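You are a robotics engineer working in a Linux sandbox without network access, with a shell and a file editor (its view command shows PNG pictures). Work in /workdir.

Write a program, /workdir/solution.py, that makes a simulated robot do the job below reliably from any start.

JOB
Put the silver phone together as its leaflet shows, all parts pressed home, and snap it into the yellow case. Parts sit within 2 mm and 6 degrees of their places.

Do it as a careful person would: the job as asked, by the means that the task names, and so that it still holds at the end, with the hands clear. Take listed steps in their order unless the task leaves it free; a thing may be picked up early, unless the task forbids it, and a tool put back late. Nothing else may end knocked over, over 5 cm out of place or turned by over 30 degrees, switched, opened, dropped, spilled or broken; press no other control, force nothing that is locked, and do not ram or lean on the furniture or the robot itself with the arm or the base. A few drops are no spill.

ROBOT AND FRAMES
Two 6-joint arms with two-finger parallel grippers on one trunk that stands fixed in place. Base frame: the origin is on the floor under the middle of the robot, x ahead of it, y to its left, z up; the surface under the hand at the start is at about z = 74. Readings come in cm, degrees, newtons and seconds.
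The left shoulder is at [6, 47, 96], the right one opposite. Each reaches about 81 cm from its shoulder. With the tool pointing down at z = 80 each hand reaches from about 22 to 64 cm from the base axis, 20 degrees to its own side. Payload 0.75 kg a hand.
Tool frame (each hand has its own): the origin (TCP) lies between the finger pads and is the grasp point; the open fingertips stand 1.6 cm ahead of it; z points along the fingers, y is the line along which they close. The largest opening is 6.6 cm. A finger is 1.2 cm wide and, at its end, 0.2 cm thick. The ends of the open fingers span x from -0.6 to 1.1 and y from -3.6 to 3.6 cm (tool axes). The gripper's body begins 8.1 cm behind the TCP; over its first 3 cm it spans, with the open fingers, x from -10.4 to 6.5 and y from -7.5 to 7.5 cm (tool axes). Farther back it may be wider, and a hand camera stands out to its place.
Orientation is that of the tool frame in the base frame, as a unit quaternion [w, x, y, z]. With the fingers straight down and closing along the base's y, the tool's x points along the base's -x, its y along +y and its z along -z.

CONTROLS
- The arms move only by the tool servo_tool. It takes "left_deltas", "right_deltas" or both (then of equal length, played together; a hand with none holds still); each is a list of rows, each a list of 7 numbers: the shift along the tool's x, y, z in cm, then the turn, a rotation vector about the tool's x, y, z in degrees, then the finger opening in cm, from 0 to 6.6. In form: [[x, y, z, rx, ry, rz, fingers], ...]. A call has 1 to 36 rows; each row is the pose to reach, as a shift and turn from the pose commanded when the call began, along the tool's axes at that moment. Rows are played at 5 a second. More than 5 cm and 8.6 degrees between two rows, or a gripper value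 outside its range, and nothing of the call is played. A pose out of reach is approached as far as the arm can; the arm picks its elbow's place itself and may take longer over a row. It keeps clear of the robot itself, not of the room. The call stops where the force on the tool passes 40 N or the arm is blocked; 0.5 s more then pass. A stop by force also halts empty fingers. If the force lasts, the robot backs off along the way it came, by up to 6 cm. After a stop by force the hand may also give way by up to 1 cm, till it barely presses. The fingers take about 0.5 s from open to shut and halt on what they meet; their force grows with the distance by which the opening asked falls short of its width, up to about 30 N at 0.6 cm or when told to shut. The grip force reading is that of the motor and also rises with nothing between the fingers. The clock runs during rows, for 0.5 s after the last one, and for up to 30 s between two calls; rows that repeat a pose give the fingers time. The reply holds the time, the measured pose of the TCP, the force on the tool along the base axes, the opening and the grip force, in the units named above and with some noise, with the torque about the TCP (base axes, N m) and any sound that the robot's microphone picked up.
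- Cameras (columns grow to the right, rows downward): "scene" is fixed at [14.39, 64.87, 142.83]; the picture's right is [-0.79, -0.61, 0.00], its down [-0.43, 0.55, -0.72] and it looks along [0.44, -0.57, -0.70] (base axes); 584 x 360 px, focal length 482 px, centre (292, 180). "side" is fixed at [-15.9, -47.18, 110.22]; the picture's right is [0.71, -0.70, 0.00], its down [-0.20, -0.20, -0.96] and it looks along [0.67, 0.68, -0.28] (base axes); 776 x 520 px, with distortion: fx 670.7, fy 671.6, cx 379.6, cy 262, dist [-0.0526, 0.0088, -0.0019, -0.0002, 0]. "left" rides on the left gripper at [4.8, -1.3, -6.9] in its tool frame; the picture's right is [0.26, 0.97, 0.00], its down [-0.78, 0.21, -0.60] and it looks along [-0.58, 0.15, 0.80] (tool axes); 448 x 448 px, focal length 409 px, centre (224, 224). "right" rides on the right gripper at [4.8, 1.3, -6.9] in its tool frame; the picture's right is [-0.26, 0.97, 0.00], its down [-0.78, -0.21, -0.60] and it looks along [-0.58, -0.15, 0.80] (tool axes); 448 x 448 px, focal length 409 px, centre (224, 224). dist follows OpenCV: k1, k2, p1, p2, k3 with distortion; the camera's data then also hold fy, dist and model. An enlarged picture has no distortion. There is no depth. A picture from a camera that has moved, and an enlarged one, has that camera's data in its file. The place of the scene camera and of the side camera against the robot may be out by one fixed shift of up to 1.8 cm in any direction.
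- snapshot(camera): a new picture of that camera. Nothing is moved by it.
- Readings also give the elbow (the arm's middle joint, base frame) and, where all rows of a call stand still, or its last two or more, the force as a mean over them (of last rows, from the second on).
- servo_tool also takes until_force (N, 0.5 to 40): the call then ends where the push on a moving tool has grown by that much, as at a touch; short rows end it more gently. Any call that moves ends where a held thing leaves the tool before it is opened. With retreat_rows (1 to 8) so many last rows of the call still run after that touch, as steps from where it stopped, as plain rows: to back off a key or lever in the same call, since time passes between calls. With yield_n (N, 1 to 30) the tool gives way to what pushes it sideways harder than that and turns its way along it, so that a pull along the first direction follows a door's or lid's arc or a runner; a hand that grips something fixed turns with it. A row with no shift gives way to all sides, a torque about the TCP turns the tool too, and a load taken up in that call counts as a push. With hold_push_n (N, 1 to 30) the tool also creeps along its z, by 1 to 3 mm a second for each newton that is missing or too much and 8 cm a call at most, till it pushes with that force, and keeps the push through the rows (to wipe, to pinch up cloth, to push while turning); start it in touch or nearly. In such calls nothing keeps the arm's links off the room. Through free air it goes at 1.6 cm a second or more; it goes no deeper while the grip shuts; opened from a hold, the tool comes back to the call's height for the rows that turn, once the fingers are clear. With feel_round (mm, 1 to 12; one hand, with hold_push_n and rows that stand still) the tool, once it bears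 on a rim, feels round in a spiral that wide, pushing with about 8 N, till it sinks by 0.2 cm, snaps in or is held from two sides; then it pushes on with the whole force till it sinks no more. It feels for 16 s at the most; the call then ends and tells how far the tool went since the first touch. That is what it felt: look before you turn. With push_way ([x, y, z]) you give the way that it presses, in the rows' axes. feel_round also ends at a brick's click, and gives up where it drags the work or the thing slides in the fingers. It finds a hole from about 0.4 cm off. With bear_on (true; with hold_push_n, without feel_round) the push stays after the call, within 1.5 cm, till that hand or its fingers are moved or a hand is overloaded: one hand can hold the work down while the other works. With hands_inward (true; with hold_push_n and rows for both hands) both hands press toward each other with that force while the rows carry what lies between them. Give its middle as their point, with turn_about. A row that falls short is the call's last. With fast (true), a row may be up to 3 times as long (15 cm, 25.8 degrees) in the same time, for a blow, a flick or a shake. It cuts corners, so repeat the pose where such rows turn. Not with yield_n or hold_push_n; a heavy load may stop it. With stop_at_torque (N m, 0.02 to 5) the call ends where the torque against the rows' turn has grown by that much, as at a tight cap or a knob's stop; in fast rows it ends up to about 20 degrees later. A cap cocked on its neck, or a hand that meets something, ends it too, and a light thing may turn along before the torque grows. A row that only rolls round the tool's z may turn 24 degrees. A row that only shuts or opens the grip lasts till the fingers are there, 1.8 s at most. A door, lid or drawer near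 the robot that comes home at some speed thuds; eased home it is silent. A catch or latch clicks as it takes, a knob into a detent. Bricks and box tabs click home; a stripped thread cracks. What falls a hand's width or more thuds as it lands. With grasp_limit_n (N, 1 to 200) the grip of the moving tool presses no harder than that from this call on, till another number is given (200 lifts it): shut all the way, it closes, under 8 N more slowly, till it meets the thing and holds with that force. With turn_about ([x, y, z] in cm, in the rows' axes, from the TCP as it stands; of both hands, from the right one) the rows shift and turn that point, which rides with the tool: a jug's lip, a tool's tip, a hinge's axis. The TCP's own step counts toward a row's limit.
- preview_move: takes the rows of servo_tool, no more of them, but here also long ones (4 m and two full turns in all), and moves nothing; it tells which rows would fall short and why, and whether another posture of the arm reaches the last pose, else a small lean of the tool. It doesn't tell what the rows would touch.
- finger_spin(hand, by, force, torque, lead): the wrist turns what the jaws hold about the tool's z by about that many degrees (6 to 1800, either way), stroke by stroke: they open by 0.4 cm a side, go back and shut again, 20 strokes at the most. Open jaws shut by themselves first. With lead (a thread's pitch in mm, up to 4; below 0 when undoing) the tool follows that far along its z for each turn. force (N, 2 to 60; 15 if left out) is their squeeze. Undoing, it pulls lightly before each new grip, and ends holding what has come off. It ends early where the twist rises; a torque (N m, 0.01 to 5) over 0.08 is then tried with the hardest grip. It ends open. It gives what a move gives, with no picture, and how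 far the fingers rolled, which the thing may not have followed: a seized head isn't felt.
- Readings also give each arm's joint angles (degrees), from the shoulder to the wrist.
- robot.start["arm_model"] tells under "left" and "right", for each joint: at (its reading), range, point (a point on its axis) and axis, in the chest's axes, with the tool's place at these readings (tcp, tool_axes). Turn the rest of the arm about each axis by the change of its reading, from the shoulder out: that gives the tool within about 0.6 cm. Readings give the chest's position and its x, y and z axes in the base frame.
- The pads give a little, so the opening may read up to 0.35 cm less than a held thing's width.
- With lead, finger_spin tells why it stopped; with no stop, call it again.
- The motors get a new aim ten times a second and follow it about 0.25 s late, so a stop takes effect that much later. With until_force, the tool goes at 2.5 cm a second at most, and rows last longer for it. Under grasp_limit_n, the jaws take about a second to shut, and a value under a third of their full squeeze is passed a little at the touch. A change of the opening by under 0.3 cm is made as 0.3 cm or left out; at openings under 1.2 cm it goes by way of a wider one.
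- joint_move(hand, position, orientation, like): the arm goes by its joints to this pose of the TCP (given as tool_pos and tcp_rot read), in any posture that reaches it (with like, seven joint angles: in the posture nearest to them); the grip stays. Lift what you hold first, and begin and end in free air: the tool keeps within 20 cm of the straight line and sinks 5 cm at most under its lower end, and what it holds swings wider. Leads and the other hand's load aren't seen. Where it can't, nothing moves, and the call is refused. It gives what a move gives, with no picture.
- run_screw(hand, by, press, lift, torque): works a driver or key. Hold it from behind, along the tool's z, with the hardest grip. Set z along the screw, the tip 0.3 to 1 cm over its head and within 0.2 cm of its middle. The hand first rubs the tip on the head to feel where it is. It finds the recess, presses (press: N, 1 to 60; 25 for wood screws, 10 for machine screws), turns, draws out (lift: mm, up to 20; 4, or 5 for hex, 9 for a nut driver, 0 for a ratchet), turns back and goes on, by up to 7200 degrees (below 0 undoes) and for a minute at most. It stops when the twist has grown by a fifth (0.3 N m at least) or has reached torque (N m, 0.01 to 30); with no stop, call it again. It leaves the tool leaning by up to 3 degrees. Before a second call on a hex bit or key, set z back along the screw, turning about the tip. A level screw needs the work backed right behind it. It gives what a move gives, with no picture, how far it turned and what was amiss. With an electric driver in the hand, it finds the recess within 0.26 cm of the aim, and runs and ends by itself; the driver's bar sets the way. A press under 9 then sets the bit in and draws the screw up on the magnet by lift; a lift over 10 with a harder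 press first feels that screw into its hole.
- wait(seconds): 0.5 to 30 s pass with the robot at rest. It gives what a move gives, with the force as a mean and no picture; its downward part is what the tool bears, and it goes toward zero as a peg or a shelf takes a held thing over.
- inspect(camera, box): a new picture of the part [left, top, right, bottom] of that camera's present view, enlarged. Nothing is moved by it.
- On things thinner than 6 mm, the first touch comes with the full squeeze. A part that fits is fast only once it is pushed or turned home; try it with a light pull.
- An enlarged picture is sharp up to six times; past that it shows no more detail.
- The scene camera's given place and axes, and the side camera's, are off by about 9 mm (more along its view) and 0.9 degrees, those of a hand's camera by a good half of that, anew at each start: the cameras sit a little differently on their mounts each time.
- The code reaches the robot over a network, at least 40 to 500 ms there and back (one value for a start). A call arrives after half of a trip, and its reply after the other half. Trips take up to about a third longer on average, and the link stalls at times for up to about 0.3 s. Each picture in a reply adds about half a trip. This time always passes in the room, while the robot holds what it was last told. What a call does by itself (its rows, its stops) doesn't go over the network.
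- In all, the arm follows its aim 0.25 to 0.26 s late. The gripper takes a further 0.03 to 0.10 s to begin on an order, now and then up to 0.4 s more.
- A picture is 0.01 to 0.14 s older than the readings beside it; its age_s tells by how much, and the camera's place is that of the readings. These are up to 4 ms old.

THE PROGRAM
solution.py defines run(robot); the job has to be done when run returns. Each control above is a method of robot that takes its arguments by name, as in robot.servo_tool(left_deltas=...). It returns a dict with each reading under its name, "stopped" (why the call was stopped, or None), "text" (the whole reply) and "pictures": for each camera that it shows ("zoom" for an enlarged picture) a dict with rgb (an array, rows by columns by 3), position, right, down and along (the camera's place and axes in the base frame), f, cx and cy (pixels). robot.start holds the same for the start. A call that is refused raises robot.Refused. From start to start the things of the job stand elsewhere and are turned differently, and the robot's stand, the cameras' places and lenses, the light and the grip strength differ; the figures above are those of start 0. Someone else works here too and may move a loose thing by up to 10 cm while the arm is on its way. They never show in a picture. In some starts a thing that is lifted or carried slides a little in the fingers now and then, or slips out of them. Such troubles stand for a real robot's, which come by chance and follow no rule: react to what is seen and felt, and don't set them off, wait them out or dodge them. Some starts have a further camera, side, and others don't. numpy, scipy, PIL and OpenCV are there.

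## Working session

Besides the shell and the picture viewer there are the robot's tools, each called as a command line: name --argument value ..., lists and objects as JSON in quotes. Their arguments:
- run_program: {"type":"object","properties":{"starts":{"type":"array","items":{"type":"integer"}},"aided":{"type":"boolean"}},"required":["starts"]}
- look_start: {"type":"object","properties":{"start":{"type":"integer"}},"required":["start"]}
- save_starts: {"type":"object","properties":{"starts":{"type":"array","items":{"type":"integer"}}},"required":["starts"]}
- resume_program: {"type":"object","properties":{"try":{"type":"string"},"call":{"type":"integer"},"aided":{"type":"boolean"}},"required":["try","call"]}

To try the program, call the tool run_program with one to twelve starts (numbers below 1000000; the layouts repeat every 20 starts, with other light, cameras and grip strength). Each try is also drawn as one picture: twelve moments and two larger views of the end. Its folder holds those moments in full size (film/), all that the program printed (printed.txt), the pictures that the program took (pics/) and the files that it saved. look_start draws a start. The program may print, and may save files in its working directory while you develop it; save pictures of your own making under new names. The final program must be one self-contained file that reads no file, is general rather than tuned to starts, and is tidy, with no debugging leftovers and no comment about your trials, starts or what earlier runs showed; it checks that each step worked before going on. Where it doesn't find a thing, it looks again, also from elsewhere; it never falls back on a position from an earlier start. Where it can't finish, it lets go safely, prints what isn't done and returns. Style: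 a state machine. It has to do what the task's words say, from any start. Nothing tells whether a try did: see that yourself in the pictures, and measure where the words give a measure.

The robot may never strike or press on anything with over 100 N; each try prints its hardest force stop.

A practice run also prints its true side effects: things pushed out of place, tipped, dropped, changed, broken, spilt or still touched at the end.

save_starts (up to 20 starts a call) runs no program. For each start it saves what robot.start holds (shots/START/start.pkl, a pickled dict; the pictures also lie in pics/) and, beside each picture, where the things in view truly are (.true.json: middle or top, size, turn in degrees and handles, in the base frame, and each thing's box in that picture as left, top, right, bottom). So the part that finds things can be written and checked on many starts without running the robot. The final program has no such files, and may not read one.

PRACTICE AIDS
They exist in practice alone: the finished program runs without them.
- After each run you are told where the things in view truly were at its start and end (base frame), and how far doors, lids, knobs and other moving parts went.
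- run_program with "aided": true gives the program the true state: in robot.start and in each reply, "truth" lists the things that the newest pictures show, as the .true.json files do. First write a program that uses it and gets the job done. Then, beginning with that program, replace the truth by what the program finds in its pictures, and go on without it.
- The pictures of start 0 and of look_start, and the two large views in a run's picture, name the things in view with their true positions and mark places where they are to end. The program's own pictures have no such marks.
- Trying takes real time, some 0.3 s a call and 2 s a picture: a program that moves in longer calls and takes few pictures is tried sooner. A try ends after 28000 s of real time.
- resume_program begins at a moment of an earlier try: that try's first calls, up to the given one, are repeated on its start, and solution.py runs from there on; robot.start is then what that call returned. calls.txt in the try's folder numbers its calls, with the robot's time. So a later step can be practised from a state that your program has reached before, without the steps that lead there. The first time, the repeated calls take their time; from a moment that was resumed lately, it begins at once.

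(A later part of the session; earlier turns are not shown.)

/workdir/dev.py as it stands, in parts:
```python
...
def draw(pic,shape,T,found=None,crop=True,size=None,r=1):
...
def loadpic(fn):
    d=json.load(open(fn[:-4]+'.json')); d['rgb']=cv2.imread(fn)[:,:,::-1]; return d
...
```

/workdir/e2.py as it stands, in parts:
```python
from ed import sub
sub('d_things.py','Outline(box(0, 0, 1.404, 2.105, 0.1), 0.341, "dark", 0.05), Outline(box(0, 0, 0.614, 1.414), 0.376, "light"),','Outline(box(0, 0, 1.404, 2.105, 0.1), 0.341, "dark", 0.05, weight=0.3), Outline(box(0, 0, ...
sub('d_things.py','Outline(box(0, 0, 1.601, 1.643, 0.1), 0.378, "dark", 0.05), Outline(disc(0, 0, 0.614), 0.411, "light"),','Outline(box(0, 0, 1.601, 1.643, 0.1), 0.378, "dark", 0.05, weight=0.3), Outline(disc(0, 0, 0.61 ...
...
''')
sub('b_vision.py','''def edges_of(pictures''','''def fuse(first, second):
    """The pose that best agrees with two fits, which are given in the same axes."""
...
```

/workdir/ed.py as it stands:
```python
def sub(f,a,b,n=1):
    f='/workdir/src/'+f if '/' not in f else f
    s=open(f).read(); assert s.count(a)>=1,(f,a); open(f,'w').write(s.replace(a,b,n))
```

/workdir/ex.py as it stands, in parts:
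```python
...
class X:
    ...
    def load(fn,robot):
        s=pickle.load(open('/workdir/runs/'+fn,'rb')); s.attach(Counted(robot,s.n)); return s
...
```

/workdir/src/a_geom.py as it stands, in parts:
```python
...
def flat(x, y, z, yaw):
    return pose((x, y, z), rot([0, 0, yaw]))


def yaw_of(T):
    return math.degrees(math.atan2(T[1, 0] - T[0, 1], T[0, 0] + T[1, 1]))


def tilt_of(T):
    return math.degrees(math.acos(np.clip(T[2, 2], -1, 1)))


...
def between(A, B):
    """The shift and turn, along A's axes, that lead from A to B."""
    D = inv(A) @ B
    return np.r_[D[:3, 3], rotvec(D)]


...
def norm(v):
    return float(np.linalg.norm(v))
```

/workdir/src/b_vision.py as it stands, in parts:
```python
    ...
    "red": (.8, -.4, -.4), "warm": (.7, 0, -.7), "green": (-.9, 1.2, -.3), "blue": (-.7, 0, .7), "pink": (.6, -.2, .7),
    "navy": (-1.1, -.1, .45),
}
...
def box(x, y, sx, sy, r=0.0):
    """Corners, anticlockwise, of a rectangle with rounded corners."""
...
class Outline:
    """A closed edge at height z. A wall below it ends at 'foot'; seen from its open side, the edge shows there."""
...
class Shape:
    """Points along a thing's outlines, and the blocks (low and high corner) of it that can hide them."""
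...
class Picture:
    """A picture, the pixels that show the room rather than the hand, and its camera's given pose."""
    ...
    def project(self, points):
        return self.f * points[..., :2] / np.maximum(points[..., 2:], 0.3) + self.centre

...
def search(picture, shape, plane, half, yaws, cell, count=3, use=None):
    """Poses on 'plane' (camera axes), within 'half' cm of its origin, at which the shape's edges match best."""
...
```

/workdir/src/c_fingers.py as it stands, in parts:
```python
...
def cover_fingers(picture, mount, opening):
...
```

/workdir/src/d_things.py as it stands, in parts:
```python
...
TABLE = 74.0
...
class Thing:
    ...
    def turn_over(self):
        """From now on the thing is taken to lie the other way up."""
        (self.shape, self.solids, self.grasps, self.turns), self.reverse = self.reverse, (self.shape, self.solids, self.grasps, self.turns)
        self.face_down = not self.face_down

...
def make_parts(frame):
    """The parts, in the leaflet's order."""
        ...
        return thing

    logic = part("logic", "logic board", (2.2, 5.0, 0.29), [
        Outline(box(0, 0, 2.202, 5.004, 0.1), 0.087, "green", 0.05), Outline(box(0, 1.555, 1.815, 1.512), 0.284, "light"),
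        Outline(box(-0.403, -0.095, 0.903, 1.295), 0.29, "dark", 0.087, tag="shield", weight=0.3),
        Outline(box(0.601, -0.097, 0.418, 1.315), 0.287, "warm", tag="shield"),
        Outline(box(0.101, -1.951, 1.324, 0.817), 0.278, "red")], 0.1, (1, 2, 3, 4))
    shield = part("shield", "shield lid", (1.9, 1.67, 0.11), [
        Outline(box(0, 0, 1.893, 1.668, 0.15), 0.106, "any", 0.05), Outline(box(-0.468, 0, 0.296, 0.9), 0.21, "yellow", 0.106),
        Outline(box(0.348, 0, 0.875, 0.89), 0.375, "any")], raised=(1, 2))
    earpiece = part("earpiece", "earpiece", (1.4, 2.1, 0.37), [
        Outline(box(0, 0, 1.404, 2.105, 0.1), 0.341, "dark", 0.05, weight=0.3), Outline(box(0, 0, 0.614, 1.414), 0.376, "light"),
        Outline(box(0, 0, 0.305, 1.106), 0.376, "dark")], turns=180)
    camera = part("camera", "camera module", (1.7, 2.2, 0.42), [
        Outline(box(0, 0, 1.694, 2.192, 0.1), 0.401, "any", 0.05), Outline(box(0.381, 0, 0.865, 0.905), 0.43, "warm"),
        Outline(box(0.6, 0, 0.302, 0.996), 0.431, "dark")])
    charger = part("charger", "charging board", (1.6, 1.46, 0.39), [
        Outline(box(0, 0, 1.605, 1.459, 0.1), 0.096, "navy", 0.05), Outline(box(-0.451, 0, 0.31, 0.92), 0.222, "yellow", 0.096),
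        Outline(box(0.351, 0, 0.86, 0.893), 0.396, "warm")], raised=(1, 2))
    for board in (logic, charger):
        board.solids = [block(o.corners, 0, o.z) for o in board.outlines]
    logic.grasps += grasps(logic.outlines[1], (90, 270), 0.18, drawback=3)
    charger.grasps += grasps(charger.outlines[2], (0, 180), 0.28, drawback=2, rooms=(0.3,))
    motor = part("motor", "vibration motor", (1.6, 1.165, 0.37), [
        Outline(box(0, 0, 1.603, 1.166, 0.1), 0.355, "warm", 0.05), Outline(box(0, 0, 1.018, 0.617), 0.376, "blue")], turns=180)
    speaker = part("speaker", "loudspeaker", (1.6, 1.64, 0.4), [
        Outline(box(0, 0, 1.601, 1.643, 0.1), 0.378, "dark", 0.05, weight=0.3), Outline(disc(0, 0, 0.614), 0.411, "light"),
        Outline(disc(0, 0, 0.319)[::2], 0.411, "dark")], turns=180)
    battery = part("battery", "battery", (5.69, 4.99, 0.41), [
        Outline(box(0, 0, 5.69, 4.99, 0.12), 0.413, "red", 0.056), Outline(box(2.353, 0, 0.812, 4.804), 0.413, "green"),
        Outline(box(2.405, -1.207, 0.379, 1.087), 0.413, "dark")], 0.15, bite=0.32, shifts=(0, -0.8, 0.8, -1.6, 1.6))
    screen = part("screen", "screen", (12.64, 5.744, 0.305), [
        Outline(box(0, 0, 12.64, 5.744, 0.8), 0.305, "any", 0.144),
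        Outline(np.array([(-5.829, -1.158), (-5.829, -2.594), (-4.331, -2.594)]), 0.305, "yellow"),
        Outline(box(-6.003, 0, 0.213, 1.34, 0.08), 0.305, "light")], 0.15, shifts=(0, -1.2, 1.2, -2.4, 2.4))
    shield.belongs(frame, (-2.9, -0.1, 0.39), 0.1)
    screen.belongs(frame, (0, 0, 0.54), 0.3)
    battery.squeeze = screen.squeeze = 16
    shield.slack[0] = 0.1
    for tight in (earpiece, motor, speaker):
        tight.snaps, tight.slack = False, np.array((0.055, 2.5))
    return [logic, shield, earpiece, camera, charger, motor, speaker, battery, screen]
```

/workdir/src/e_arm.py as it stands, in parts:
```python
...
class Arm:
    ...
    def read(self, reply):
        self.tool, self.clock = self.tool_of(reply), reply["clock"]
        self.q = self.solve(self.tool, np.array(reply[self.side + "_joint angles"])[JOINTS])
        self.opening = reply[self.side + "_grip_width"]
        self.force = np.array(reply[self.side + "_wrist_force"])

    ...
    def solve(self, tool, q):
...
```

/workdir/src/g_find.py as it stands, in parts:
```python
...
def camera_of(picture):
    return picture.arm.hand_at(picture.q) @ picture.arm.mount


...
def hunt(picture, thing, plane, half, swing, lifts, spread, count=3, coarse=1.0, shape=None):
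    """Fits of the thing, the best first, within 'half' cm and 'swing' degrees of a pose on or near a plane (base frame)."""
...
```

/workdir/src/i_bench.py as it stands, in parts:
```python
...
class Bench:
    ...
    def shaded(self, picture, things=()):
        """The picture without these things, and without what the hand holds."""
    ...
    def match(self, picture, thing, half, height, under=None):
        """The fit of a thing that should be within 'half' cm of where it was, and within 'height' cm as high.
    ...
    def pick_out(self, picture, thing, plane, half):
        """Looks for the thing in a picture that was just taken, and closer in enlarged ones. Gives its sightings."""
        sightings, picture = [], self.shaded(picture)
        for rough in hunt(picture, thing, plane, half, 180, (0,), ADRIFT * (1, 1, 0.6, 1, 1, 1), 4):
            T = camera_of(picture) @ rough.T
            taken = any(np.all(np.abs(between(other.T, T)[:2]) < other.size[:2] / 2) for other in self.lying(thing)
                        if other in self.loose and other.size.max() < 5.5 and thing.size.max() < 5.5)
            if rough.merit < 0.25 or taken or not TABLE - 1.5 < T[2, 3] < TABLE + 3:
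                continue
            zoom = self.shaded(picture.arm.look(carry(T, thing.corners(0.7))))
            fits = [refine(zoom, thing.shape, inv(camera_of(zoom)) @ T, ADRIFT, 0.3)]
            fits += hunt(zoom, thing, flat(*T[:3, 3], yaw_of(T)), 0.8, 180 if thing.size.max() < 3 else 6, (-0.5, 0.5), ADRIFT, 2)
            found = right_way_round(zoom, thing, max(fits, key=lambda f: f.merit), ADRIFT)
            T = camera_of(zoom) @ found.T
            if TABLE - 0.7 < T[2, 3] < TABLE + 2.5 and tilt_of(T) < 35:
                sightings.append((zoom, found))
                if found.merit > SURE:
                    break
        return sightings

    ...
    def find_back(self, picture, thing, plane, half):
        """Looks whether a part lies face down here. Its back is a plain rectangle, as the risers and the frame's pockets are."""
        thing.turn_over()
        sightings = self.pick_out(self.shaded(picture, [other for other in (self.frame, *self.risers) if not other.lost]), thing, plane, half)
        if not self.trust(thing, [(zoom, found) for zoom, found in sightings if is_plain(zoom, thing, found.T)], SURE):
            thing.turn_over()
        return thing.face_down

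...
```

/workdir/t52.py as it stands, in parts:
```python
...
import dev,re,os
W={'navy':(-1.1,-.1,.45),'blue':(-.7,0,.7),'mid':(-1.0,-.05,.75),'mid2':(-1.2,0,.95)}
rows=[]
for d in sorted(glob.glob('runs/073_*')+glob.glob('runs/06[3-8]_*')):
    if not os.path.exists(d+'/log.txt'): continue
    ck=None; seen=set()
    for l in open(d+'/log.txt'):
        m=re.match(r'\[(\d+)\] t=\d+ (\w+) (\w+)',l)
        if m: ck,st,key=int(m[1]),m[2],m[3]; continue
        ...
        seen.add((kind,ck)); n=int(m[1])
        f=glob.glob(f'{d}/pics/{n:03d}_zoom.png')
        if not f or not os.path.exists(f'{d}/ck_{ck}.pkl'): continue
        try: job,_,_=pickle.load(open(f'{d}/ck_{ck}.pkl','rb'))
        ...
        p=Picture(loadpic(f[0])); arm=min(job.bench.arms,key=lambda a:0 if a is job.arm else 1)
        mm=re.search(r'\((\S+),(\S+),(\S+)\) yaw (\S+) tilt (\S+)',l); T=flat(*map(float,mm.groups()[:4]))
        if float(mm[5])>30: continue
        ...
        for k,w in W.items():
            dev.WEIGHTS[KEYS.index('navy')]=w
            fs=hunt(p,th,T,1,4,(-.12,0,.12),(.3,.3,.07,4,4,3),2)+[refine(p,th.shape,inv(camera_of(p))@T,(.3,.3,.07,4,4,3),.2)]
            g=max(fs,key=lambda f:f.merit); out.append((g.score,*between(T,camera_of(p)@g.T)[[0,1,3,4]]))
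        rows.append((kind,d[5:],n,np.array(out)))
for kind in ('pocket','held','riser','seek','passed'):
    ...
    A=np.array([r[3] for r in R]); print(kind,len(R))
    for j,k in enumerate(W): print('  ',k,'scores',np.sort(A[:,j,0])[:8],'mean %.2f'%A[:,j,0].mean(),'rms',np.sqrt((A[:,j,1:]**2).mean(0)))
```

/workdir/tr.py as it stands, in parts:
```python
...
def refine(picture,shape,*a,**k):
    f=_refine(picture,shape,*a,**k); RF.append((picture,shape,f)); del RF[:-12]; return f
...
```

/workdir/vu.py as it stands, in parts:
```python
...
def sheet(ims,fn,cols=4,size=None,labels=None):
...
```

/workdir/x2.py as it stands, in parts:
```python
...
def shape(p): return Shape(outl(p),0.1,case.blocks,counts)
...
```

```bash
cd /workdir && ls runs/073_start87/pics | grep png | tr '\n' ' ' | cut -c1-900; echo; grep -n "inspect\|snapshot" runs/073_start87/calls.txt | head -30 | awk '{print $1,$4}' | tr '\n' ' '; echo; grep -c "inspect\|snapshot" runs/073_start87/calls.txt;  ls runs/073_start87/pics | grep -c png; ls runs/073_start87/pics | grep png | tail -3
```

```text
000_left.png 000_right.png 000_scene.png 000_side.png 008_left.png 010_left.png 013_left.png 015_left.png 019_right.png 022_right.png 024_right.png 027_right.png 030_right.png 031_zoom.png 032_zoom.png 033_zoom.png 034_zoom.png 035_zoom.png 036_zoom.png 038_zoom.png 039_zoom.png 040_zoom.png 041_zoom.png 042_zoom.png 043_zoom.png 044_zoom.png 045_zoom.png 047_zoom.png 048_zoom.png 049_zoom.png 050_zoom.png 054_left.png 055_zoom.png 056_zoom.png 058_zoom.png 059_zoom.png 063_right.png 067_left.png 070_left.png 071_zoom.png 075_right.png 076_zoom.png 077_zoom.png 078_zoom.png 079_zoom.png 082_right.png 083_zoom.png 087_zoom.png 089_zoom.png 091_zoom.png 097_zoom.png 100_zoom.png 109_zoom.png 113_zoom.png 115_zoom.png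 117_zoom.png 123_zoom.png 126_left.png 128_zoom.png 131_zoom.png 136_right.png 137_zoom.png 141_left.png 143_zoom.png 146_zoom.png 148_zoom.png 153_zoom.png 156_zoom.png 165_z

6:6 snapshot 8:8 snapshot 10:10 snapshot 12:12 snapshot 15:15 snapshot 17:17 snapshot 19:19 snapshot 21:21 snapshot 23:23 snapshot 24:24 inspect 25:25 inspect 26:26 inspect 27:27 inspect 28:28 inspect 29:29 inspect 30:30 inspect 31:31 inspect 32:32 inspect 33:33 inspect 34:34 inspect 35:35 inspect 36:36 inspect 37:37 inspect 38:38 inspect 39:39 inspect 40:40 inspect 41:41 inspect 44:44 snapshot 45:45 inspect 46:46 inspect 
230
234
679_zoom.png
688_zoom.png
697_zoom.png
```

```bash
cd /workdir && cat >> dev.py <<'P'
def pics_of(d):
    """call number -> picture file"""
    calls=[int(l.split()[0]) for l in open(d+'/calls.txt') if l.strip() and l.split()[-1] in ('inspect','snapshot') and l.split()[0].isdigit()]
    files=[f for f in sorted(glob.glob(d+'/pics/*.png'),key=lambda f:int(f.split('/')[-1].split('_')[0])) if '/000_' not in f]
    return dict(zip(calls[-len(files):],files[-len(calls):])) if files else {}
P
python3 - <<'P'
s=open('/workdir/t52.py').read()
s=s.replace("    ck=None; seen=set()","    ck=None; seen=set(); PF=pics_of(d)").replace("f=glob.glob(f'{d}/pics/{n:03d}_zoom.png')","f=[PF[n]] if n in PF else []")
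open('/workdir/t52.py','w').write(s)
P
time python3 t52.py
```

```text
pocket 22
   navy scores [0.39 0.43 0.47 0.56 0.58 0.6  0.66 0.66] mean 0.68 rms [0.32 0.3  2.35 3.26]
   blue scores [0.03 0.54 0.55 0.64 0.66 0.66 0.69 0.69] mean 0.70 rms [0.34 0.35 1.58 2.31]
   mid scores [0.39 0.52 0.53 0.68 0.69 0.69 0.72 0.72] mean 0.73 rms [0.32 0.28 1.79 2.34]
   mid2 scores [0.39 0.51 0.52 0.69 0.7  0.71 0.73 0.73] mean 0.73 rms [0.32 0.28 1.23 2.34]
held 11
   navy scores [0.86 0.87 0.91 0.91 0.94 0.94 0.94 0.96] mean 0.94 rms [0.06 0.18 0.88 1.94]
   blue scores [0.86 0.88 0.9  0.91 0.92 0.93 0.94 0.95] mean 0.93 rms [0.06 0.19 0.97 1.74]
   mid scores [0.86 0.87 0.91 0.93 0.93 0.94 0.96 0.97] mean 0.94 rms [0.06 0.18 0.8  2.03]
   mid2 scores [0.86 0.87 0.9  0.93 0.93 0.94 0.96 0.98] mean 0.94 rms [0.06 0.19 0.85 1.92]
riser 14
   navy scores [0.32 0.52 0.73 0.78 0.79 0.8  0.8  0.81] mean 0.76 rms [0.17 0.09 0.84 2.26]
   blue scores [0.36 0.45 0.78 0.78 0.79 0.81 0.81 0.81] mean 0.77 rms [0.17 0.11 1.   3.14]
   mid scores [0.36 0.51 0.78 0.78 0.79 0.8  0.8  0.81] mean 0.77 rms [0.15 0.11 0.82 2.53]
   mid2 scores [0.36 0.5  0.78 0.79 0.8  0.81 0.81 0.81] mean 0.77 rms [0.15 0.11 0.85 2.46]
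seek 13
   navy scores [0.   0.   0.42 0.47 0.69 0.74 0.75 0.8 ] mean 0.64 rms [0.39 0.39 2.81 4.47]
   blue scores [0.   0.   0.43 0.47 0.65 0.68 0.69 0.71] mean 0.59 rms [0.39 0.39 1.97 3.04]
   mid scores [0.   0.   0.43 0.46 0.68 0.72 0.74 0.83] mean 0.64 rms [0.39 0.39 2.74 3.57]
   mid2 scores [0.   0.   0.43 0.46 0.68 0.71 0.73 0.82] mean 0.63 rms [0.39 0.39 1.31 2.7 ]
real	0m22.521s
user	0m20.697s
sys	0m0.938s
```

```bash
cd /workdir && python3 - <<'P'
s=open('/workdir/t52.py').read()
s=s.replace("        rows.append((kind,","        if kind in sys.argv[1:]: IM.append(draw(p,th.shape,g.T,g.found,True,400)); LB.append(f'{d[5:]} {n} {g.score:.2f}')\n        rows.append((kind,").replace("rows=[]","rows=[];IM=[];LB=[]")
s+="if IM: sheet(IM[:16],'v/a.jpg',4,400,LB[:16])\n"
open('/workdir/t52.py','w').write(s)
P
python3 t52.py pocket >/dev/null
```

```text
(no output)
```

View /workdir/v/a.jpg

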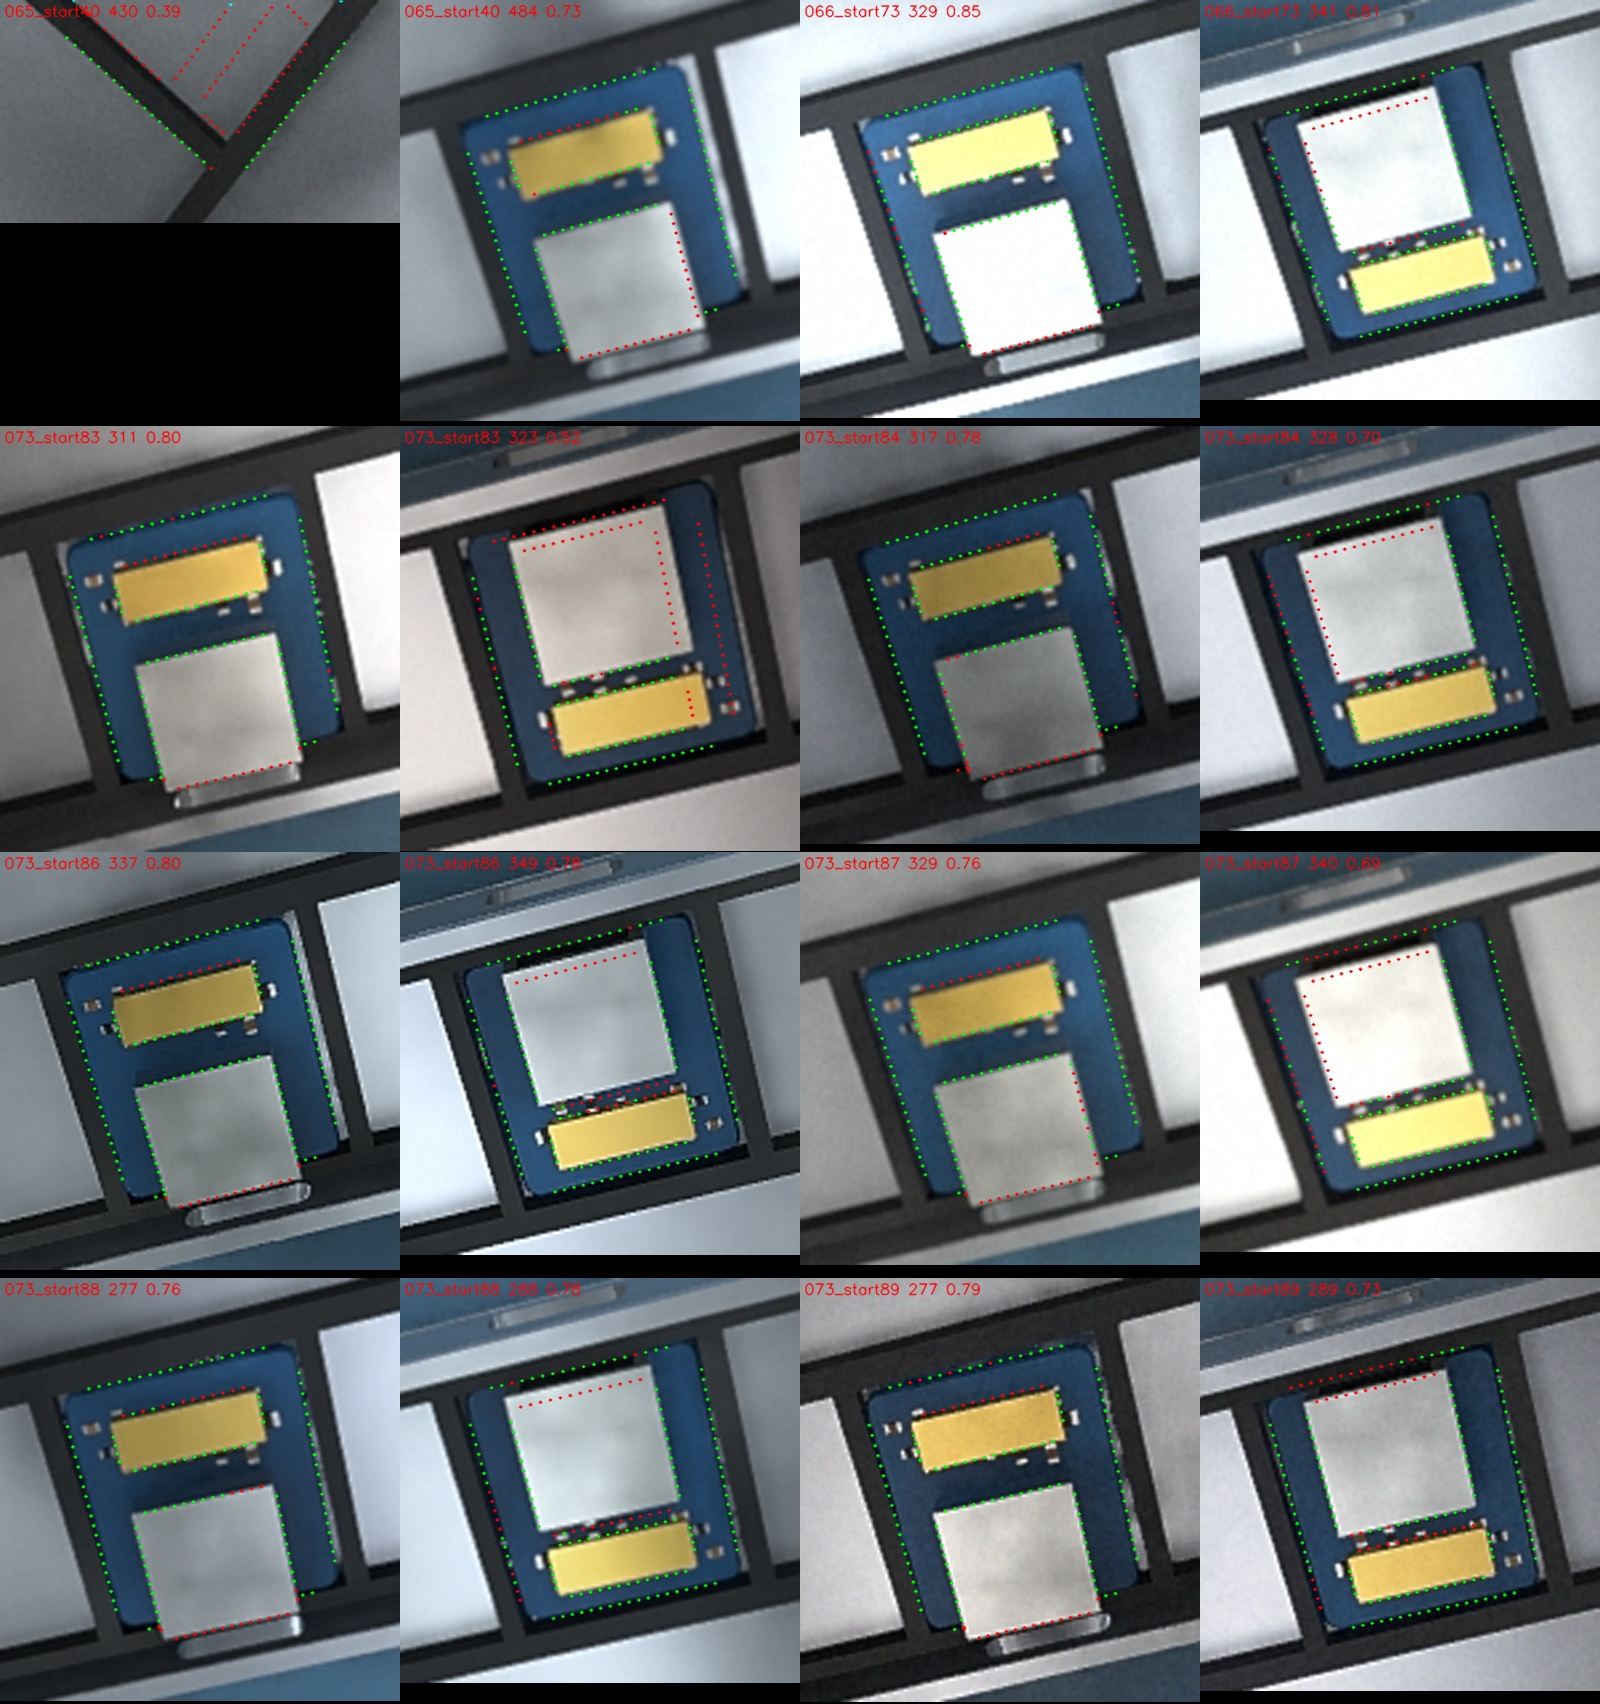

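```bash
cd /workdir && python3 - <<'P'
s=open('/workdir/t52.py').read()
s=s.replace("W={'navy':(-1.1,-.1,.45),'blue':(-.7,0,.7),'mid':(-1.0,-.05,.75),'mid2':(-1.2,0,.95)}",
"""def V(w,c,foot,sz=(0.86,0.893),x=.351): return w,[Outline(box(0, 0, 1.605, 1.459, 0.1), 0.096, "navy", 0.05), Outline(box(-0.451, 0, 0.31, 0.92), 0.222, "yellow", foot),Outline(box(x, 0, *sz), 0.396, c)]
N,M=(-1.1,-.1,.45),(-1.2,0,.95)
W={'old':V(N,'warm',.096),'m warm nofoot':V(M,'warm',None),'m light':V(M,'light',.096),'m any nofoot':V(M,'any',None),'n light nofoot':V(N,'light',None),'m light nofoot big':V(M,'light',None,(.9,.9)),'m light nofoot':V(M,'light',None)}""")
s=s.replace("dev.WEIGHTS[KEYS.index('navy')]=w","dev.WEIGHTS[KEYS.index('navy')]=w[0]; th.shape=Shape(w[1],th.spacing,th.blocks)")
s=s.replace("np.sqrt((A[:,j,1:]**2).mean(0))","np.median(np.abs(A[:,j,1:]),axis=0)").replace("print('  ',k,","print('  ',k.ljust(20),")
open('/workdir/t52.py','w').write(s)
P
python3 t52.py pocket
```

```text
pocket 22
   old                  scores [0.39 0.43 0.47 0.56 0.58 0.6  0.66 0.66] mean 0.68 rms [0.03 0.01 1.03 2.54]
   m warm nofoot        scores [0.39 0.44 0.56 0.59 0.66 0.7  0.7  0.75] mean 0.75 rms [0.03 0.02 0.63 2.14]
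   m light              scores [0.5  0.55 0.55 0.73 0.73 0.76 0.76 0.8 ] mean 0.82 rms [0.03 0.02 0.55 1.75]
   m any nofoot         scores [0.5  0.55 0.59 0.73 0.76 0.79 0.83 0.83] mean 0.86 rms [0.02 0.02 0.64 1.55]
   n light nofoot       scores [0.47 0.48 0.51 0.57 0.63 0.64 0.66 0.73] mean 0.78 rms [0.02 0.02 0.98 1.98]
   m light nofoot big   scores [0.51 0.58 0.63 0.73 0.75 0.75 0.78 0.8 ] mean 0.82 rms [0.03 0.02 0.57 1.58]
   m light nofoot       scores [0.5  0.52 0.58 0.73 0.76 0.78 0.81 0.83] mean 0.86 rms [0.02 0.01 0.63 1.45]
held 11
   old                  scores [0.86 0.87 0.91 0.91 0.94 0.94 0.94 0.96] mean 0.94 rms [0.02 0.02 0.82 1.54]
   m warm nofoot        scores [0.91 0.93 0.93 0.96 0.97 0.98 0.98 0.99] mean 0.97 rms [0.05 0.01 0.69 1.91]
   m light              scores [0.7  0.77 0.8  0.87 0.92 0.92 0.94 0.96] mean 0.89 rms [0.03 0.02 0.97 1.28]
   m any nofoot         scores [0.97 0.97 0.98 0.99 0.99 0.99 0.99 1.  ] mean 0.99 rms [0.04 0.01 0.89 1.78]
   n light nofoot       scores [0.85 0.85 0.87 0.87 0.93 0.93 0.96 0.97] mean 0.93 rms [0.04 0.02 0.69 0.96]
   m light nofoot big   scores [0.75 0.76 0.77 0.8  0.8  0.8  0.86 0.87] mean 0.83 rms [0.04 0.02 0.74 1.18]
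   m light nofoot       scores [0.85 0.85 0.86 0.87 0.92 0.92 0.96 0.98] mean 0.93 rms [0.04 0.01 0.66 1.77]
riser 14
   old                  scores [0.32 0.52 0.73 0.78 0.79 0.8  0.8  0.81] mean 0.76 rms [0.01 0.01 0.58 0.33]
   m warm nofoot        scores [0.36 0.49 0.78 0.85 0.85 0.87 0.87 0.87] mean 0.81 rms [0.02 0.01 0.6  2.9 ]
   m light              scores [0.41 0.49 0.84 0.86 0.87 0.88 0.89 0.89] mean 0.83 rms [0.02 0.01 0.23 1.7 ]
   m any nofoot         scores [0.48 0.55 0.92 0.94 0.97 0.97 0.97 0.97] mean 0.91 rms [0.01 0.01 0.28 1.57]
   n light nofoot       scores [0.45 0.64 0.84 0.91 0.93 0.96 0.97 0.97] mean 0.90 rms [0.01 0.01 0.29 1.41]
   m light nofoot big   scores [0.38 0.55 0.81 0.82 0.86 0.9  0.91 0.91] mean 0.85 rms [0.01 0.01 0.4  1.31]
   m light nofoot       scores [0.41 0.6  0.84 0.9  0.91 0.94 0.97 0.97] mean 0.89 rms [0.01 0.01 0.29 1.64]
seek 13
   old                  scores [0.   0.   0.42 0.47 0.69 0.74 0.75 0.8 ] mean 0.64 rms [0.02 0.02 1.31 2.03]
   m warm nofoot        scores [0.   0.   0.43 0.46 0.77 0.79 0.84 0.85] mean 0.66 rms [0.02 0.06 1.08 1.74]
   m light              scores [0.   0.   0.46 0.47 0.8  0.8  0.82 0.85] mean 0.68 rms [0.02 0.05 0.47 0.54]
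   m any nofoot         scores [0.   0.   0.47 0.49 0.81 0.88 0.88 0.91] mean 0.71 rms [0.02 0.02 0.45 1.6 ]
   n light nofoot       scores [0.   0.   0.47 0.49 0.78 0.78 0.88 0.88] mean 0.70 rms [0.04 0.04 0.32 1.4 ]
   m light nofoot big   scores [0.   0.   0.46 0.46 0.84 0.84 0.86 0.88] mean 0.69 rms [0.02 0.05 0.69 0.66]
   m light nofoot       scores [0.   0.   0.46 0.47 0.81 0.88 0.88 0.89] mean 0.70 rms [0.02 0.03 0.45 0.98]
```

```bash
cd /workdir && python3 - <<'P'
from ed import sub
sub('b_vision.py','"navy": (-1.1, -.1, .45)','"navy": (-1.2, 0, .95)')
sub('d_things.py','''Outline(box(-0.451, 0, 0.31, 0.92), 0.222, "yellow", 0.096),
        Outline(box(0.351, 0, 0.86, 0.893), 0.396, "warm")]''','''Outline(box(-0.451, 0, 0.31, 0.92), 0.222, "yellow"),
        Outline(box(0.351, 0, 0.86, 0.893), 0.396, "any")]''')
P
cat > t53.py <<'P'
# per-outline hit rates of a part in stored pictures: t53.py key [kind to draw]
from dev import *
import dev,re,os
KEY=sys.argv[1]; IM=[];LB=[]; rows=[]
def variants(th):
    o=th.outlines; V={'now':o}
    if KEY=='shield':
        V['nofoot']=[o[0],replace(o[1],foot=None),o[2]]
        V['nofoot0']=[replace(o[0],foot=None),replace(o[1],foot=None),o[2]]
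    for k,x in enumerate(o):
        if x.contrast!='any': V[f'any{k}']=[replace(y,contrast='any') if y is x else y for y in o]
        if x.foot is not None: V[f'nofoot{k}']=[replace(y,foot=None) if y is x else y for y in o]
    return V
for d in sorted(glob.glob('runs/073_*')+glob.glob('runs/071_*')):
    ck=None; seen=set(); PF=pics_of(d)
    for l in open(d+'/log.txt'):
        m=re.match(r'\[(\d+)\] t=\d+ (\w+) (\w+)',l)
        if m: ck,st,key=int(m[1]),m[2],m[3]; continue
        m=re.match(r'  \[(\d+)\] (see \w+|held) ',l)
        if not m or key!=KEY: continue
        kind={('CHECK','see '+KEY):'pocket',('LOWER','held'):'held',('GRASP','see '+KEY):'riser'}.get((st,m[2]))
        if not kind or (kind,ck) in seen or sum(k==kind for k,_ in seen)>1: continue
        seen.add((kind,ck)); n=int(m[1])
        if n not in PF or not os.path.exists(f'{d}/ck_{ck}.pkl'): continue
        job,_,_=pickle.load(open(f'{d}/ck_{ck}.pkl','rb'))
        if job.plan.thing.key!=KEY or job.steps[0].face_down: continue
        p=Picture(loadpic(PF[n]))
        mm=re.search(r'\((\S+),(\S+),(\S+)\) yaw (\S+) tilt (\S+)',l); T=flat(*map(float,mm.groups()[:4]))
        if float(mm[5])>5: continue
        th=[t for t in make_parts(job.bench.frame) if t.key==KEY][0]
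        best=None
        for a in job.bench.arms:
            q=a.solve(p.given@inv(a.given_mount),a.home); p.arm,p.q=a,q
            C=inv(camera_of(p))@T; e=norm(p.project(C[:3,3])-224)+1e3*abs(yaw_of(inv(a.given_mount@np.eye(4))@np.eye(4))*0)+1e3*(abs(q[0])>100)+(0 if a is job.arm else 60)
            if best is None or e<best[0]: best=(e,a,q)
        _,p.arm,p.q=best
        if kind=='held': cover_fingers(p,p.arm.mount,job.arm.opening)
        out=[]; V=variants(th)
        for k,o in V.items():
            th.shape=Shape(o,th.spacing,th.blocks)
            fs=hunt(p,th,T,.5,3,(0,),(.3,.3,.07,4,4,3),1)+[refine(p,th.shape,inv(camera_of(p))@T,(.3,.3,.07,4,4,3),.2)]
            g=max(fs,key=lambda f:f.merit); out.append((g.score,*between(T,camera_of(p)@g.T)[[0,1,3,4]]))
            if k=='now' and kind in sys.argv[2:]: IM.append(draw(p,th.shape,g.T,g.found,True,400)); LB.append(f'{d[5:]} {n} {g.score:.2f}')
        rows.append((kind,d[5:],n,np.array(out)))
for kind in ('pocket','held','riser'):
    R=[r for r in rows if r[0]==kind]
    if not R: continue
    A=np.array([r[3] for r in R]); print(KEY,kind,len(R))
    for j,k in enumerate(V): print('  ',k.ljust(9),np.sort(A[:,j,0])[:5],'mean %.2f'%A[:,j,0].mean(),'dev',np.median(np.abs(A[:,j,1:]),axis=0))
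if IM: sheet(IM[:12],'v/a.jpg',4,400,LB[:12])
P
(python3 t53.py camera > v/cam.txt; python3 t53.py motor > v/mot.txt) & python3 t53.py shield pocket; wait; cat v/cam.txt v/mot.txt
```

```text
shield pocket 29
   now       [0.73 0.75 0.76 0.78 0.79] mean 0.83 dev [0.   0.01 0.89 0.86]
   nofoot    [0.72 0.72 0.73 0.74 0.74] mean 0.80 dev [0.   0.01 1.03 1.06]
   nofoot0   [0.7  0.71 0.76 0.76 0.77] mean 0.81 dev [0.   0.01 0.98 0.81]
   any1      [0.72 0.75 0.76 0.78 0.79] mean 0.83 dev [0.   0.01 0.89 1.02]
   nofoot1   [0.72 0.72 0.73 0.74 0.74] mean 0.80 dev [0.   0.01 1.03 1.06]
shield held 16
   now       [0.75 0.77 0.82 0.85 0.85] mean 0.86 dev [0.02 0.01 0.62 0.56]
   nofoot    [0.75 0.77 0.79 0.8  0.8 ] mean 0.82 dev [0.02 0.01 0.54 0.4 ]
   nofoot0   [0.76 0.81 0.82 0.83 0.83] mean 0.85 dev [0.02 0.02 0.98 0.62]
   any1      [0.79 0.81 0.82 0.85 0.85] mean 0.86 dev [0.02 0.01 0.58 0.39]
   nofoot1   [0.75 0.77 0.79 0.8  0.8 ] mean 0.82 dev [0.02 0.01 0.54 0.4 ]
camera pocket 32
   now       [0.84 0.86 0.88 0.88 0.89] mean 0.93 dev [0.01 0.   0.37 0.88]
   nofoot0   [0.93 0.94 0.94 0.96 0.96] mean 0.96 dev [0.01 0.01 0.27 0.83]
   any1      [0.81 0.82 0.83 0.84 0.85] mean 0.91 dev [0.01 0.   0.48 1.28]
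   any2      [0.84 0.86 0.88 0.88 0.89] mean 0.93 dev [0.01 0.   0.37 0.85]
camera held 16
   now       [0.91 0.92 0.93 0.93 0.93] mean 0.94 dev [0.02 0.02 0.43 0.7 ]
   nofoot0   [0.88 0.91 0.93 0.93 0.94] mean 0.94 dev [0.03 0.02 0.93 0.75]
   any1      [0.87 0.89 0.92 0.93 0.93] mean 0.94 dev [0.02 0.02 0.46 1.35]
   any2      [0.91 0.92 0.93 0.93 0.93] mean 0.94 dev [0.02 0.02 0.5  0.72]
motor pocket 23
   now       [0.75 0.82 0.83 0.84 0.88] mean 0.94 dev [0.01 0.01 1.45 1.35]
   any0      [0.83 0.84 0.84 0.88 0.9 ] mean 0.95 dev [0.02 0.01 1.04 1.11]
   nofoot0   [0.94 0.96 1.   1.   1.  ] mean 1.00 dev [0.02 0.02 0.68 0.92]
   any1      [0.78 0.81 0.83 0.84 0.87] mean 0.93 dev [0.01 0.01 1.41 1.06]
motor held 17
   now       [0.97 0.98 0.98 0.98 0.99] mean 0.99 dev [0.02 0.01 0.21 0.3 ]
   any0      [0.98 0.99 0.99 0.99 0.99] mean 1.00 dev [0.02 0.01 0.18 0.43]
   nofoot0   [0.89 0.89 0.9  0.9  0.9 ] mean 0.93 dev [0.02 0.01 0.38 0.97]
   any1      [0.95 0.97 0.98 0.98 0.98] mean 0.99 dev [0.02 0.01 0.3  0.56]
```

View /workdir/v/a.jpg

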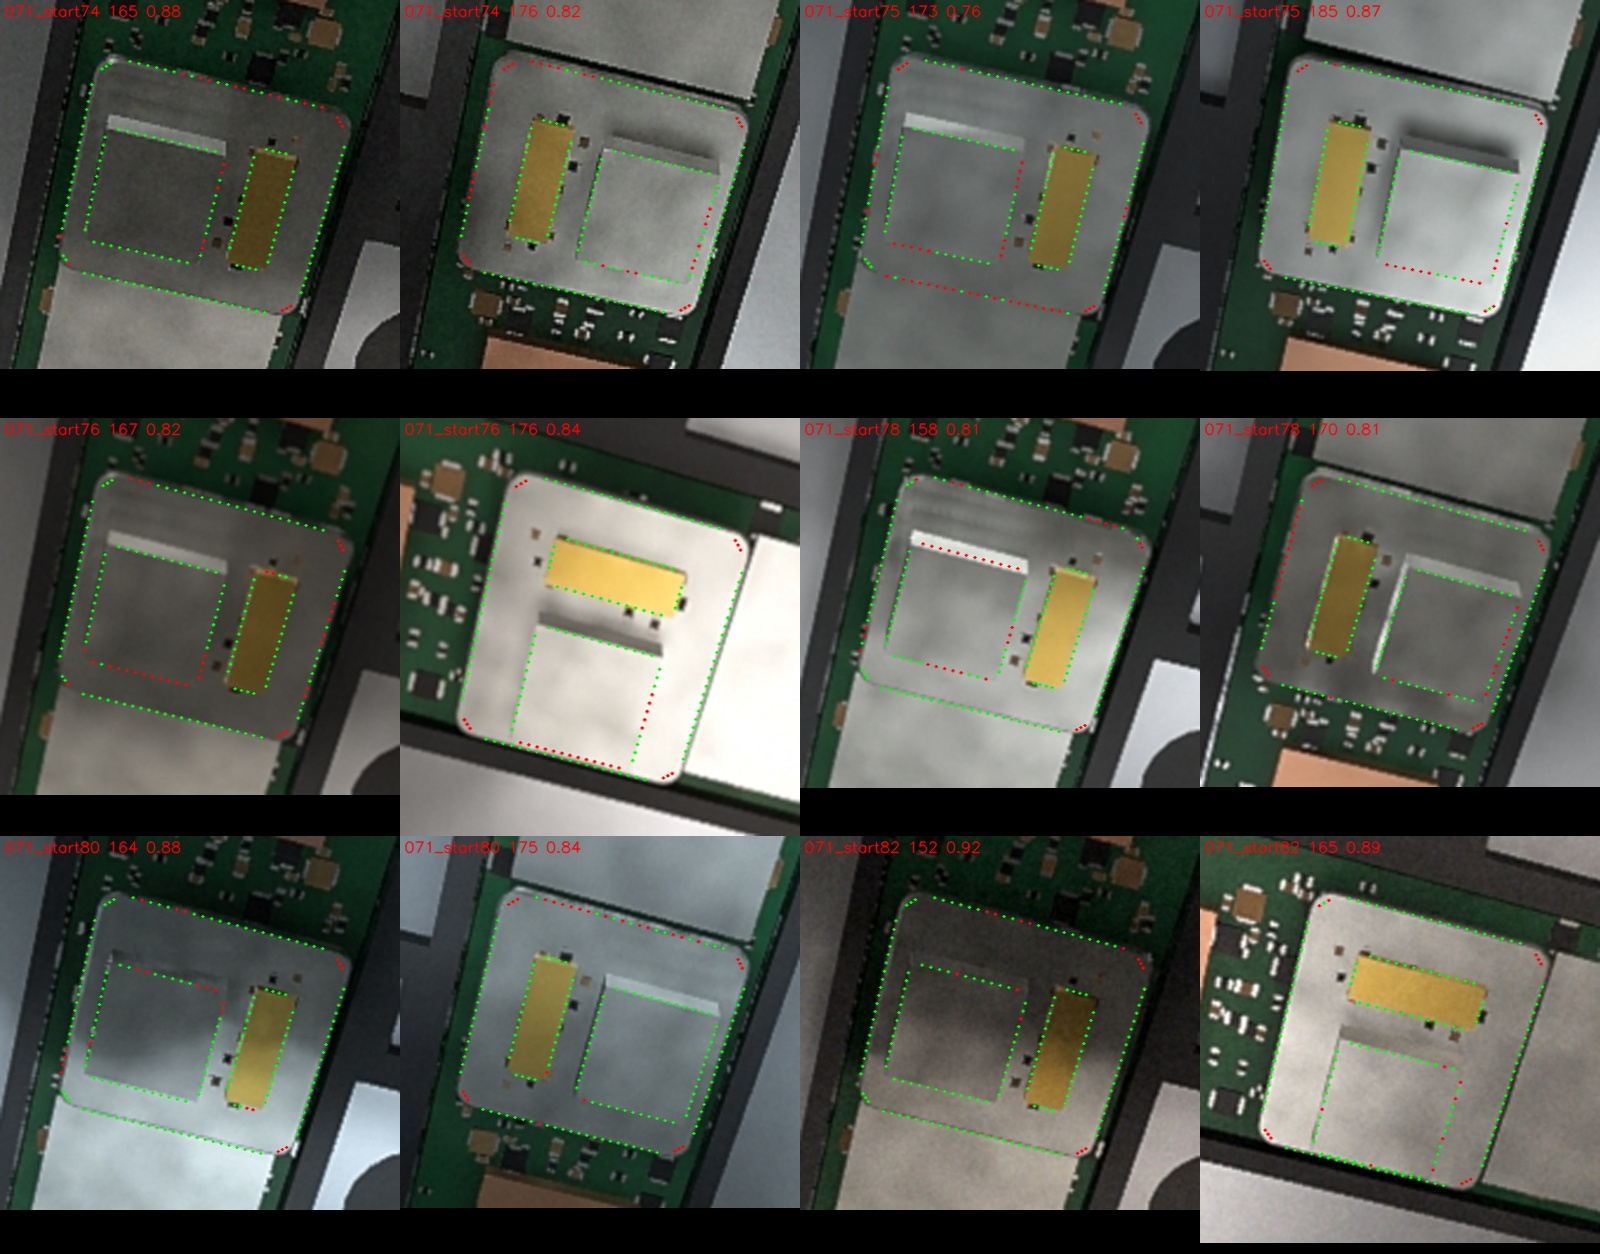

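```bash
cd /workdir && python3 - <<'P'
from ed import sub
sub('d_things.py','Outline(box(0, 0, 1.893, 1.668, 0.15), 0.106','Outline(box(0, 0, 1.893, 1.668, 0.1), 0.106')
sub('d_things.py','Outline(box(0.348, 0, 0.875, 0.89), 0.375, "any")]','Outline(box(0.348, 0, 0.875, 0.89), 0.375, "any", weight=0.6)]')
sub('d_things.py','(-4.331, -2.594)]), 0.305, "yellow"),','(-4.331, -2.594)]), 0.305, "yellow", tag="mark"),')
sub('i_bench.py','''            T = camera_of(zoom) @ found.T
            if TABLE - 0.7 < T[2, 3] < TABLE + 2.5 and tilt_of(T) < 35:''','''            T, mark = camera_of(zoom) @ found.T, found.found[thing.shape.tags == "mark"]
            if TABLE - 0.7 < T[2, 3] < TABLE + 2.5 and tilt_of(T) < 35 and np.nansum(mark) >= 0.4 * len(mark):''')
sub('i_bench.py','''Its back is a plain rectangle, as the risers and the frame's pockets are."""
        thing.turn_over()
        sightings = self.pick_out(self.shaded(picture, [other for other in (self.frame, *self.risers) if not other.lost]), thing, plane, half)''','''Its back is a plain rectangle, as the risers and the phone's openings are."""
        thing.turn_over()
        decoys = [other for other in (self.frame, self.case, *self.risers) if not other.lost]
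        sightings = self.pick_out(self.shaded(picture, decoys), thing, plane, half)''')
P
cat > t51.py <<'P'
import glob,re,collections,sys
car=collections.Counter(); slip=collections.defaultdict(list); per=collections.Counter(); runs=0
for f in sorted(glob.glob('runs/0*/log.txt')):
    n=int(f[5:8])
    if n<int(sys.argv[1]): continue
    L=open(f).read().split('\n'); key=None; plan=''; st=None; runs+=1
    for i,l in enumerate(L):
        m=re.match(r'  plan (\w+)',l)
        if m: key=m.group(1); plan=l
        m=re.search(r'\] t=\d+ (\w+)',l)
        if m: st=m[1]
        if st=='GRASP' and '] clasp' in l: car[key]+=1
        if 'TROUBLE' in l and ('left the tool' in l or 'slipped' in l):
            nxt=next((x for x in L[i:i+14] if f'see {key}' in x),'')
            t=re.search(r'true.*',nxt); b=re.search(r'lean (\S+).*bite (\S+)',plan); r=re.search(r'row \d+( of \d+)?',l)
            slip[key].append(f"{f[5:-8]} {st} {r[0] if r else ''} {b and b.groups()} -> {t[0] if t else '?'}"); per[f[5:-8]]+=1
for k in car:
    print(k,len(slip[k]),'/',car[k])
    for s in slip[k]: print('    ',s)
print(runs,per.most_common())
P
python3 t51.py 47
```

```text
charger 7 / 22
     053_start15 LOWER row 4 ('0', '0.29') -> ?
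     053_start24 LOWER row 5 ('0', '0.29') -> true [34.5, -7.3] z[74.2, 74.6] yaw -61.0 tilt 0
     063_start40 TAKE_OVER row 8 ('22', '0.20') -> ?
     065_start40 LOWER row 4 ('-12', '0.28') -> true [30.4, -2.2] z[74.1, 74.5] yaw -56.0 tilt 0
     073_start84 LOWER row 9 ('0', '0.29') -> true [34.9, -14.0] z[74.0, 74.4] yaw -85.0 tilt 0
     073_start85 GRASP row 4 ('0', '0.29') -> true [49.9, -19.1] z[75.3, 76.9] yaw 83.0 tilt 92
     073_start86 LOWER row 9 ('0', '0.29') -> true [29.5, 3.6] z[74.0, 74.4] yaw -89.0 tilt 0
frame 3 / 39
     048_start3 LOWER row 5 ('0', '0.43') -> true [31.6, -6.9] z[74.0, 74.6] yaw -82.0 tilt 0
     071_start76 LOWER row 12 ('12', '0.43') -> true [33.9, 5.4] z[74.0, 74.6] yaw -133.0 tilt 0
     073_start83 GRASP row 5 ('0', '0.43') -> true [30.0, -1.6] z[74.0, 74.6] yaw -90.0 tilt 0
logic 1 / 22
     049_start13 LOWER row 10 ('-35', '0.13') -> true [20.3, -1.9] z[74.3, 75.1] yaw -82.0 tilt 6
shield 2 / 23
     048_start12 GRASP row 4 ('0', '0.29') -> true [38.1, 27.9] z[75.3, 75.4] yaw -97.0 tilt 0
     066_start67 GRASP row 4 ('-12', '0.18') -> true [51.0, 24.4] z[75.3, 75.4] yaw -67.0 tilt 0
earpiece 12 / 35
     047_start4 LOWER row 20 None -> true [33.8, 0.2] z[74.4, 75.1] yaw -130.0 tilt 7
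     047_start6 LOWER row 12 None -> true [31.6, 6.0] z[74.1, 75.1] yaw -67.0 tilt 20
     048_start3 GRASP row 4 ('12', '0.08') -> true [26.4, 4.5] z[74.1, 74.7] yaw -84.0 tilt 8
     048_start3 GRASP row 4 ('-12', '0.08') -> true [26.1, 4.4] z[74.1, 74.7] yaw -84.0 tilt 8
     048_start3 LOWER row 4 ('0', '0.09') -> ?
     053_start15 LOWER row 12 ('0', '0.29') -> true [27.0, 9.7] z[74.0, 74.4] yaw -67.0 tilt 0
     060_start40 LOWER row 14 ('0', '0.29') -> true [32.3, 20.2] z[74.0, 74.4] yaw -34.0 tilt 0
     066_start61 LOWER row 4 ('-12', '0.25') -> true [30.9, 33.5] z[74.1, 74.5] yaw 80.0 tilt 180
     066_start64 SLIDE row 1 ('0', '0.29') -> true [28.8, 3.6] z[74.1, 74.7] yaw -84.0 tilt 7
     071_start76 LOWER row 14 ('0', '0.29') -> true [41.4, 22.4] z[74.0, 75.2] yaw -20.0 tilt 21
     071_start76 LOWER row 10 ('0', '0.29') -> true [36.5, 10.5] z[74.0, 74.4] yaw -67.0 tilt 0
     073_start87 LOWER row 12 ('0', '0.29') -> true [35.2, 17.5] z[74.0, 74.4] yaw -33.0 tilt 0
battery 3 / 18
     049_start6 LOWER row 14 ('12', '0.24') -> true [50.3, 4.7] z[74.1, 76.0] yaw 113.0 tilt 12
     073_start86 LOWER row 10 ('-12', '0.28') -> true [43.3, 3.9] z[74.0, 74.4] yaw -127.0 tilt 0
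     073_start91 LOWER row 7 ('0', '0.32') -> true [40.6, 15.5] z[74.0, 75.3] yaw -2.0 tilt 7
camera 0 / 17
motor 4 / 20
     053_start14 GRASP row 4 ('12', '0.15') -> true [40.0, -27.0] z[75.3, 75.7] yaw 9.0 tilt 0
     053_start19 LOWER row 4 ('0', '0.29') -> true [28.8, -6.8] z[74.2, 75.1] yaw -109.0 tilt 16
     060_start52 GRASP row 3 ('-12', '0.20') -> true [30.3, 2.0] z[74.1, 74.8] yaw -90.0 tilt 12
     060_start52 GRASP row 5 ('0', '0.27') -> true [29.9, 2.0] z[74.1, 74.8] yaw -93.0 tilt 12
speaker 1 / 18
     049_start1 LOWER row 7 ('0', '0.29') -> true [29.7, 1.6] z[74.1, 74.5] yaw -169.0 tilt 0
screen 3 / 27
     049_start1 LOWER row 4 ('-12', '0.29') -> true [30.9, 3.2] z[74.7, 75.0] yaw -96.0 tilt 0
     071_start74 GRASP row 3 ('0', '0.06') -> true [46.8, -18.8] z[75.3, 75.6] yaw -76.0 tilt 0
     073_start84 LOWER row 6 ('0', '0.29') -> true [45.0, -24.8] z[74.4, 75.7] yaw -98.0 tilt 10
case 1 / 8
     050_start6 GRASP row 5 ('-22', '0.42') -> true [52.8, 4.6] z[74.0, 74.9] yaw -93.0 tilt 0
78 [('048_start3', 4), ('071_start76', 3), ('049_start1', 2), ('053_start15', 2), ('060_start52', 2), ('073_start84', 2), ('073_start86', 2), ('047_start4', 1), ('047_start6', 1), ('048_start12', 1), ('049_start13', 1), ('049_start6', 1), ('050_start6', 1), ('053_start14', 1), ('053_start19', 1), ('053_start24', 1), ('060_start40', 1), ('063_start40', 1), ('065_start40', 1), ('066_start61', 1), ('066_start64', 1), ('066_start67', 1), ('071_start74', 1), ('073_start83', 1), ('073_start85', 1), ('073_start87', 1), ('073_start91', 1)]
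```

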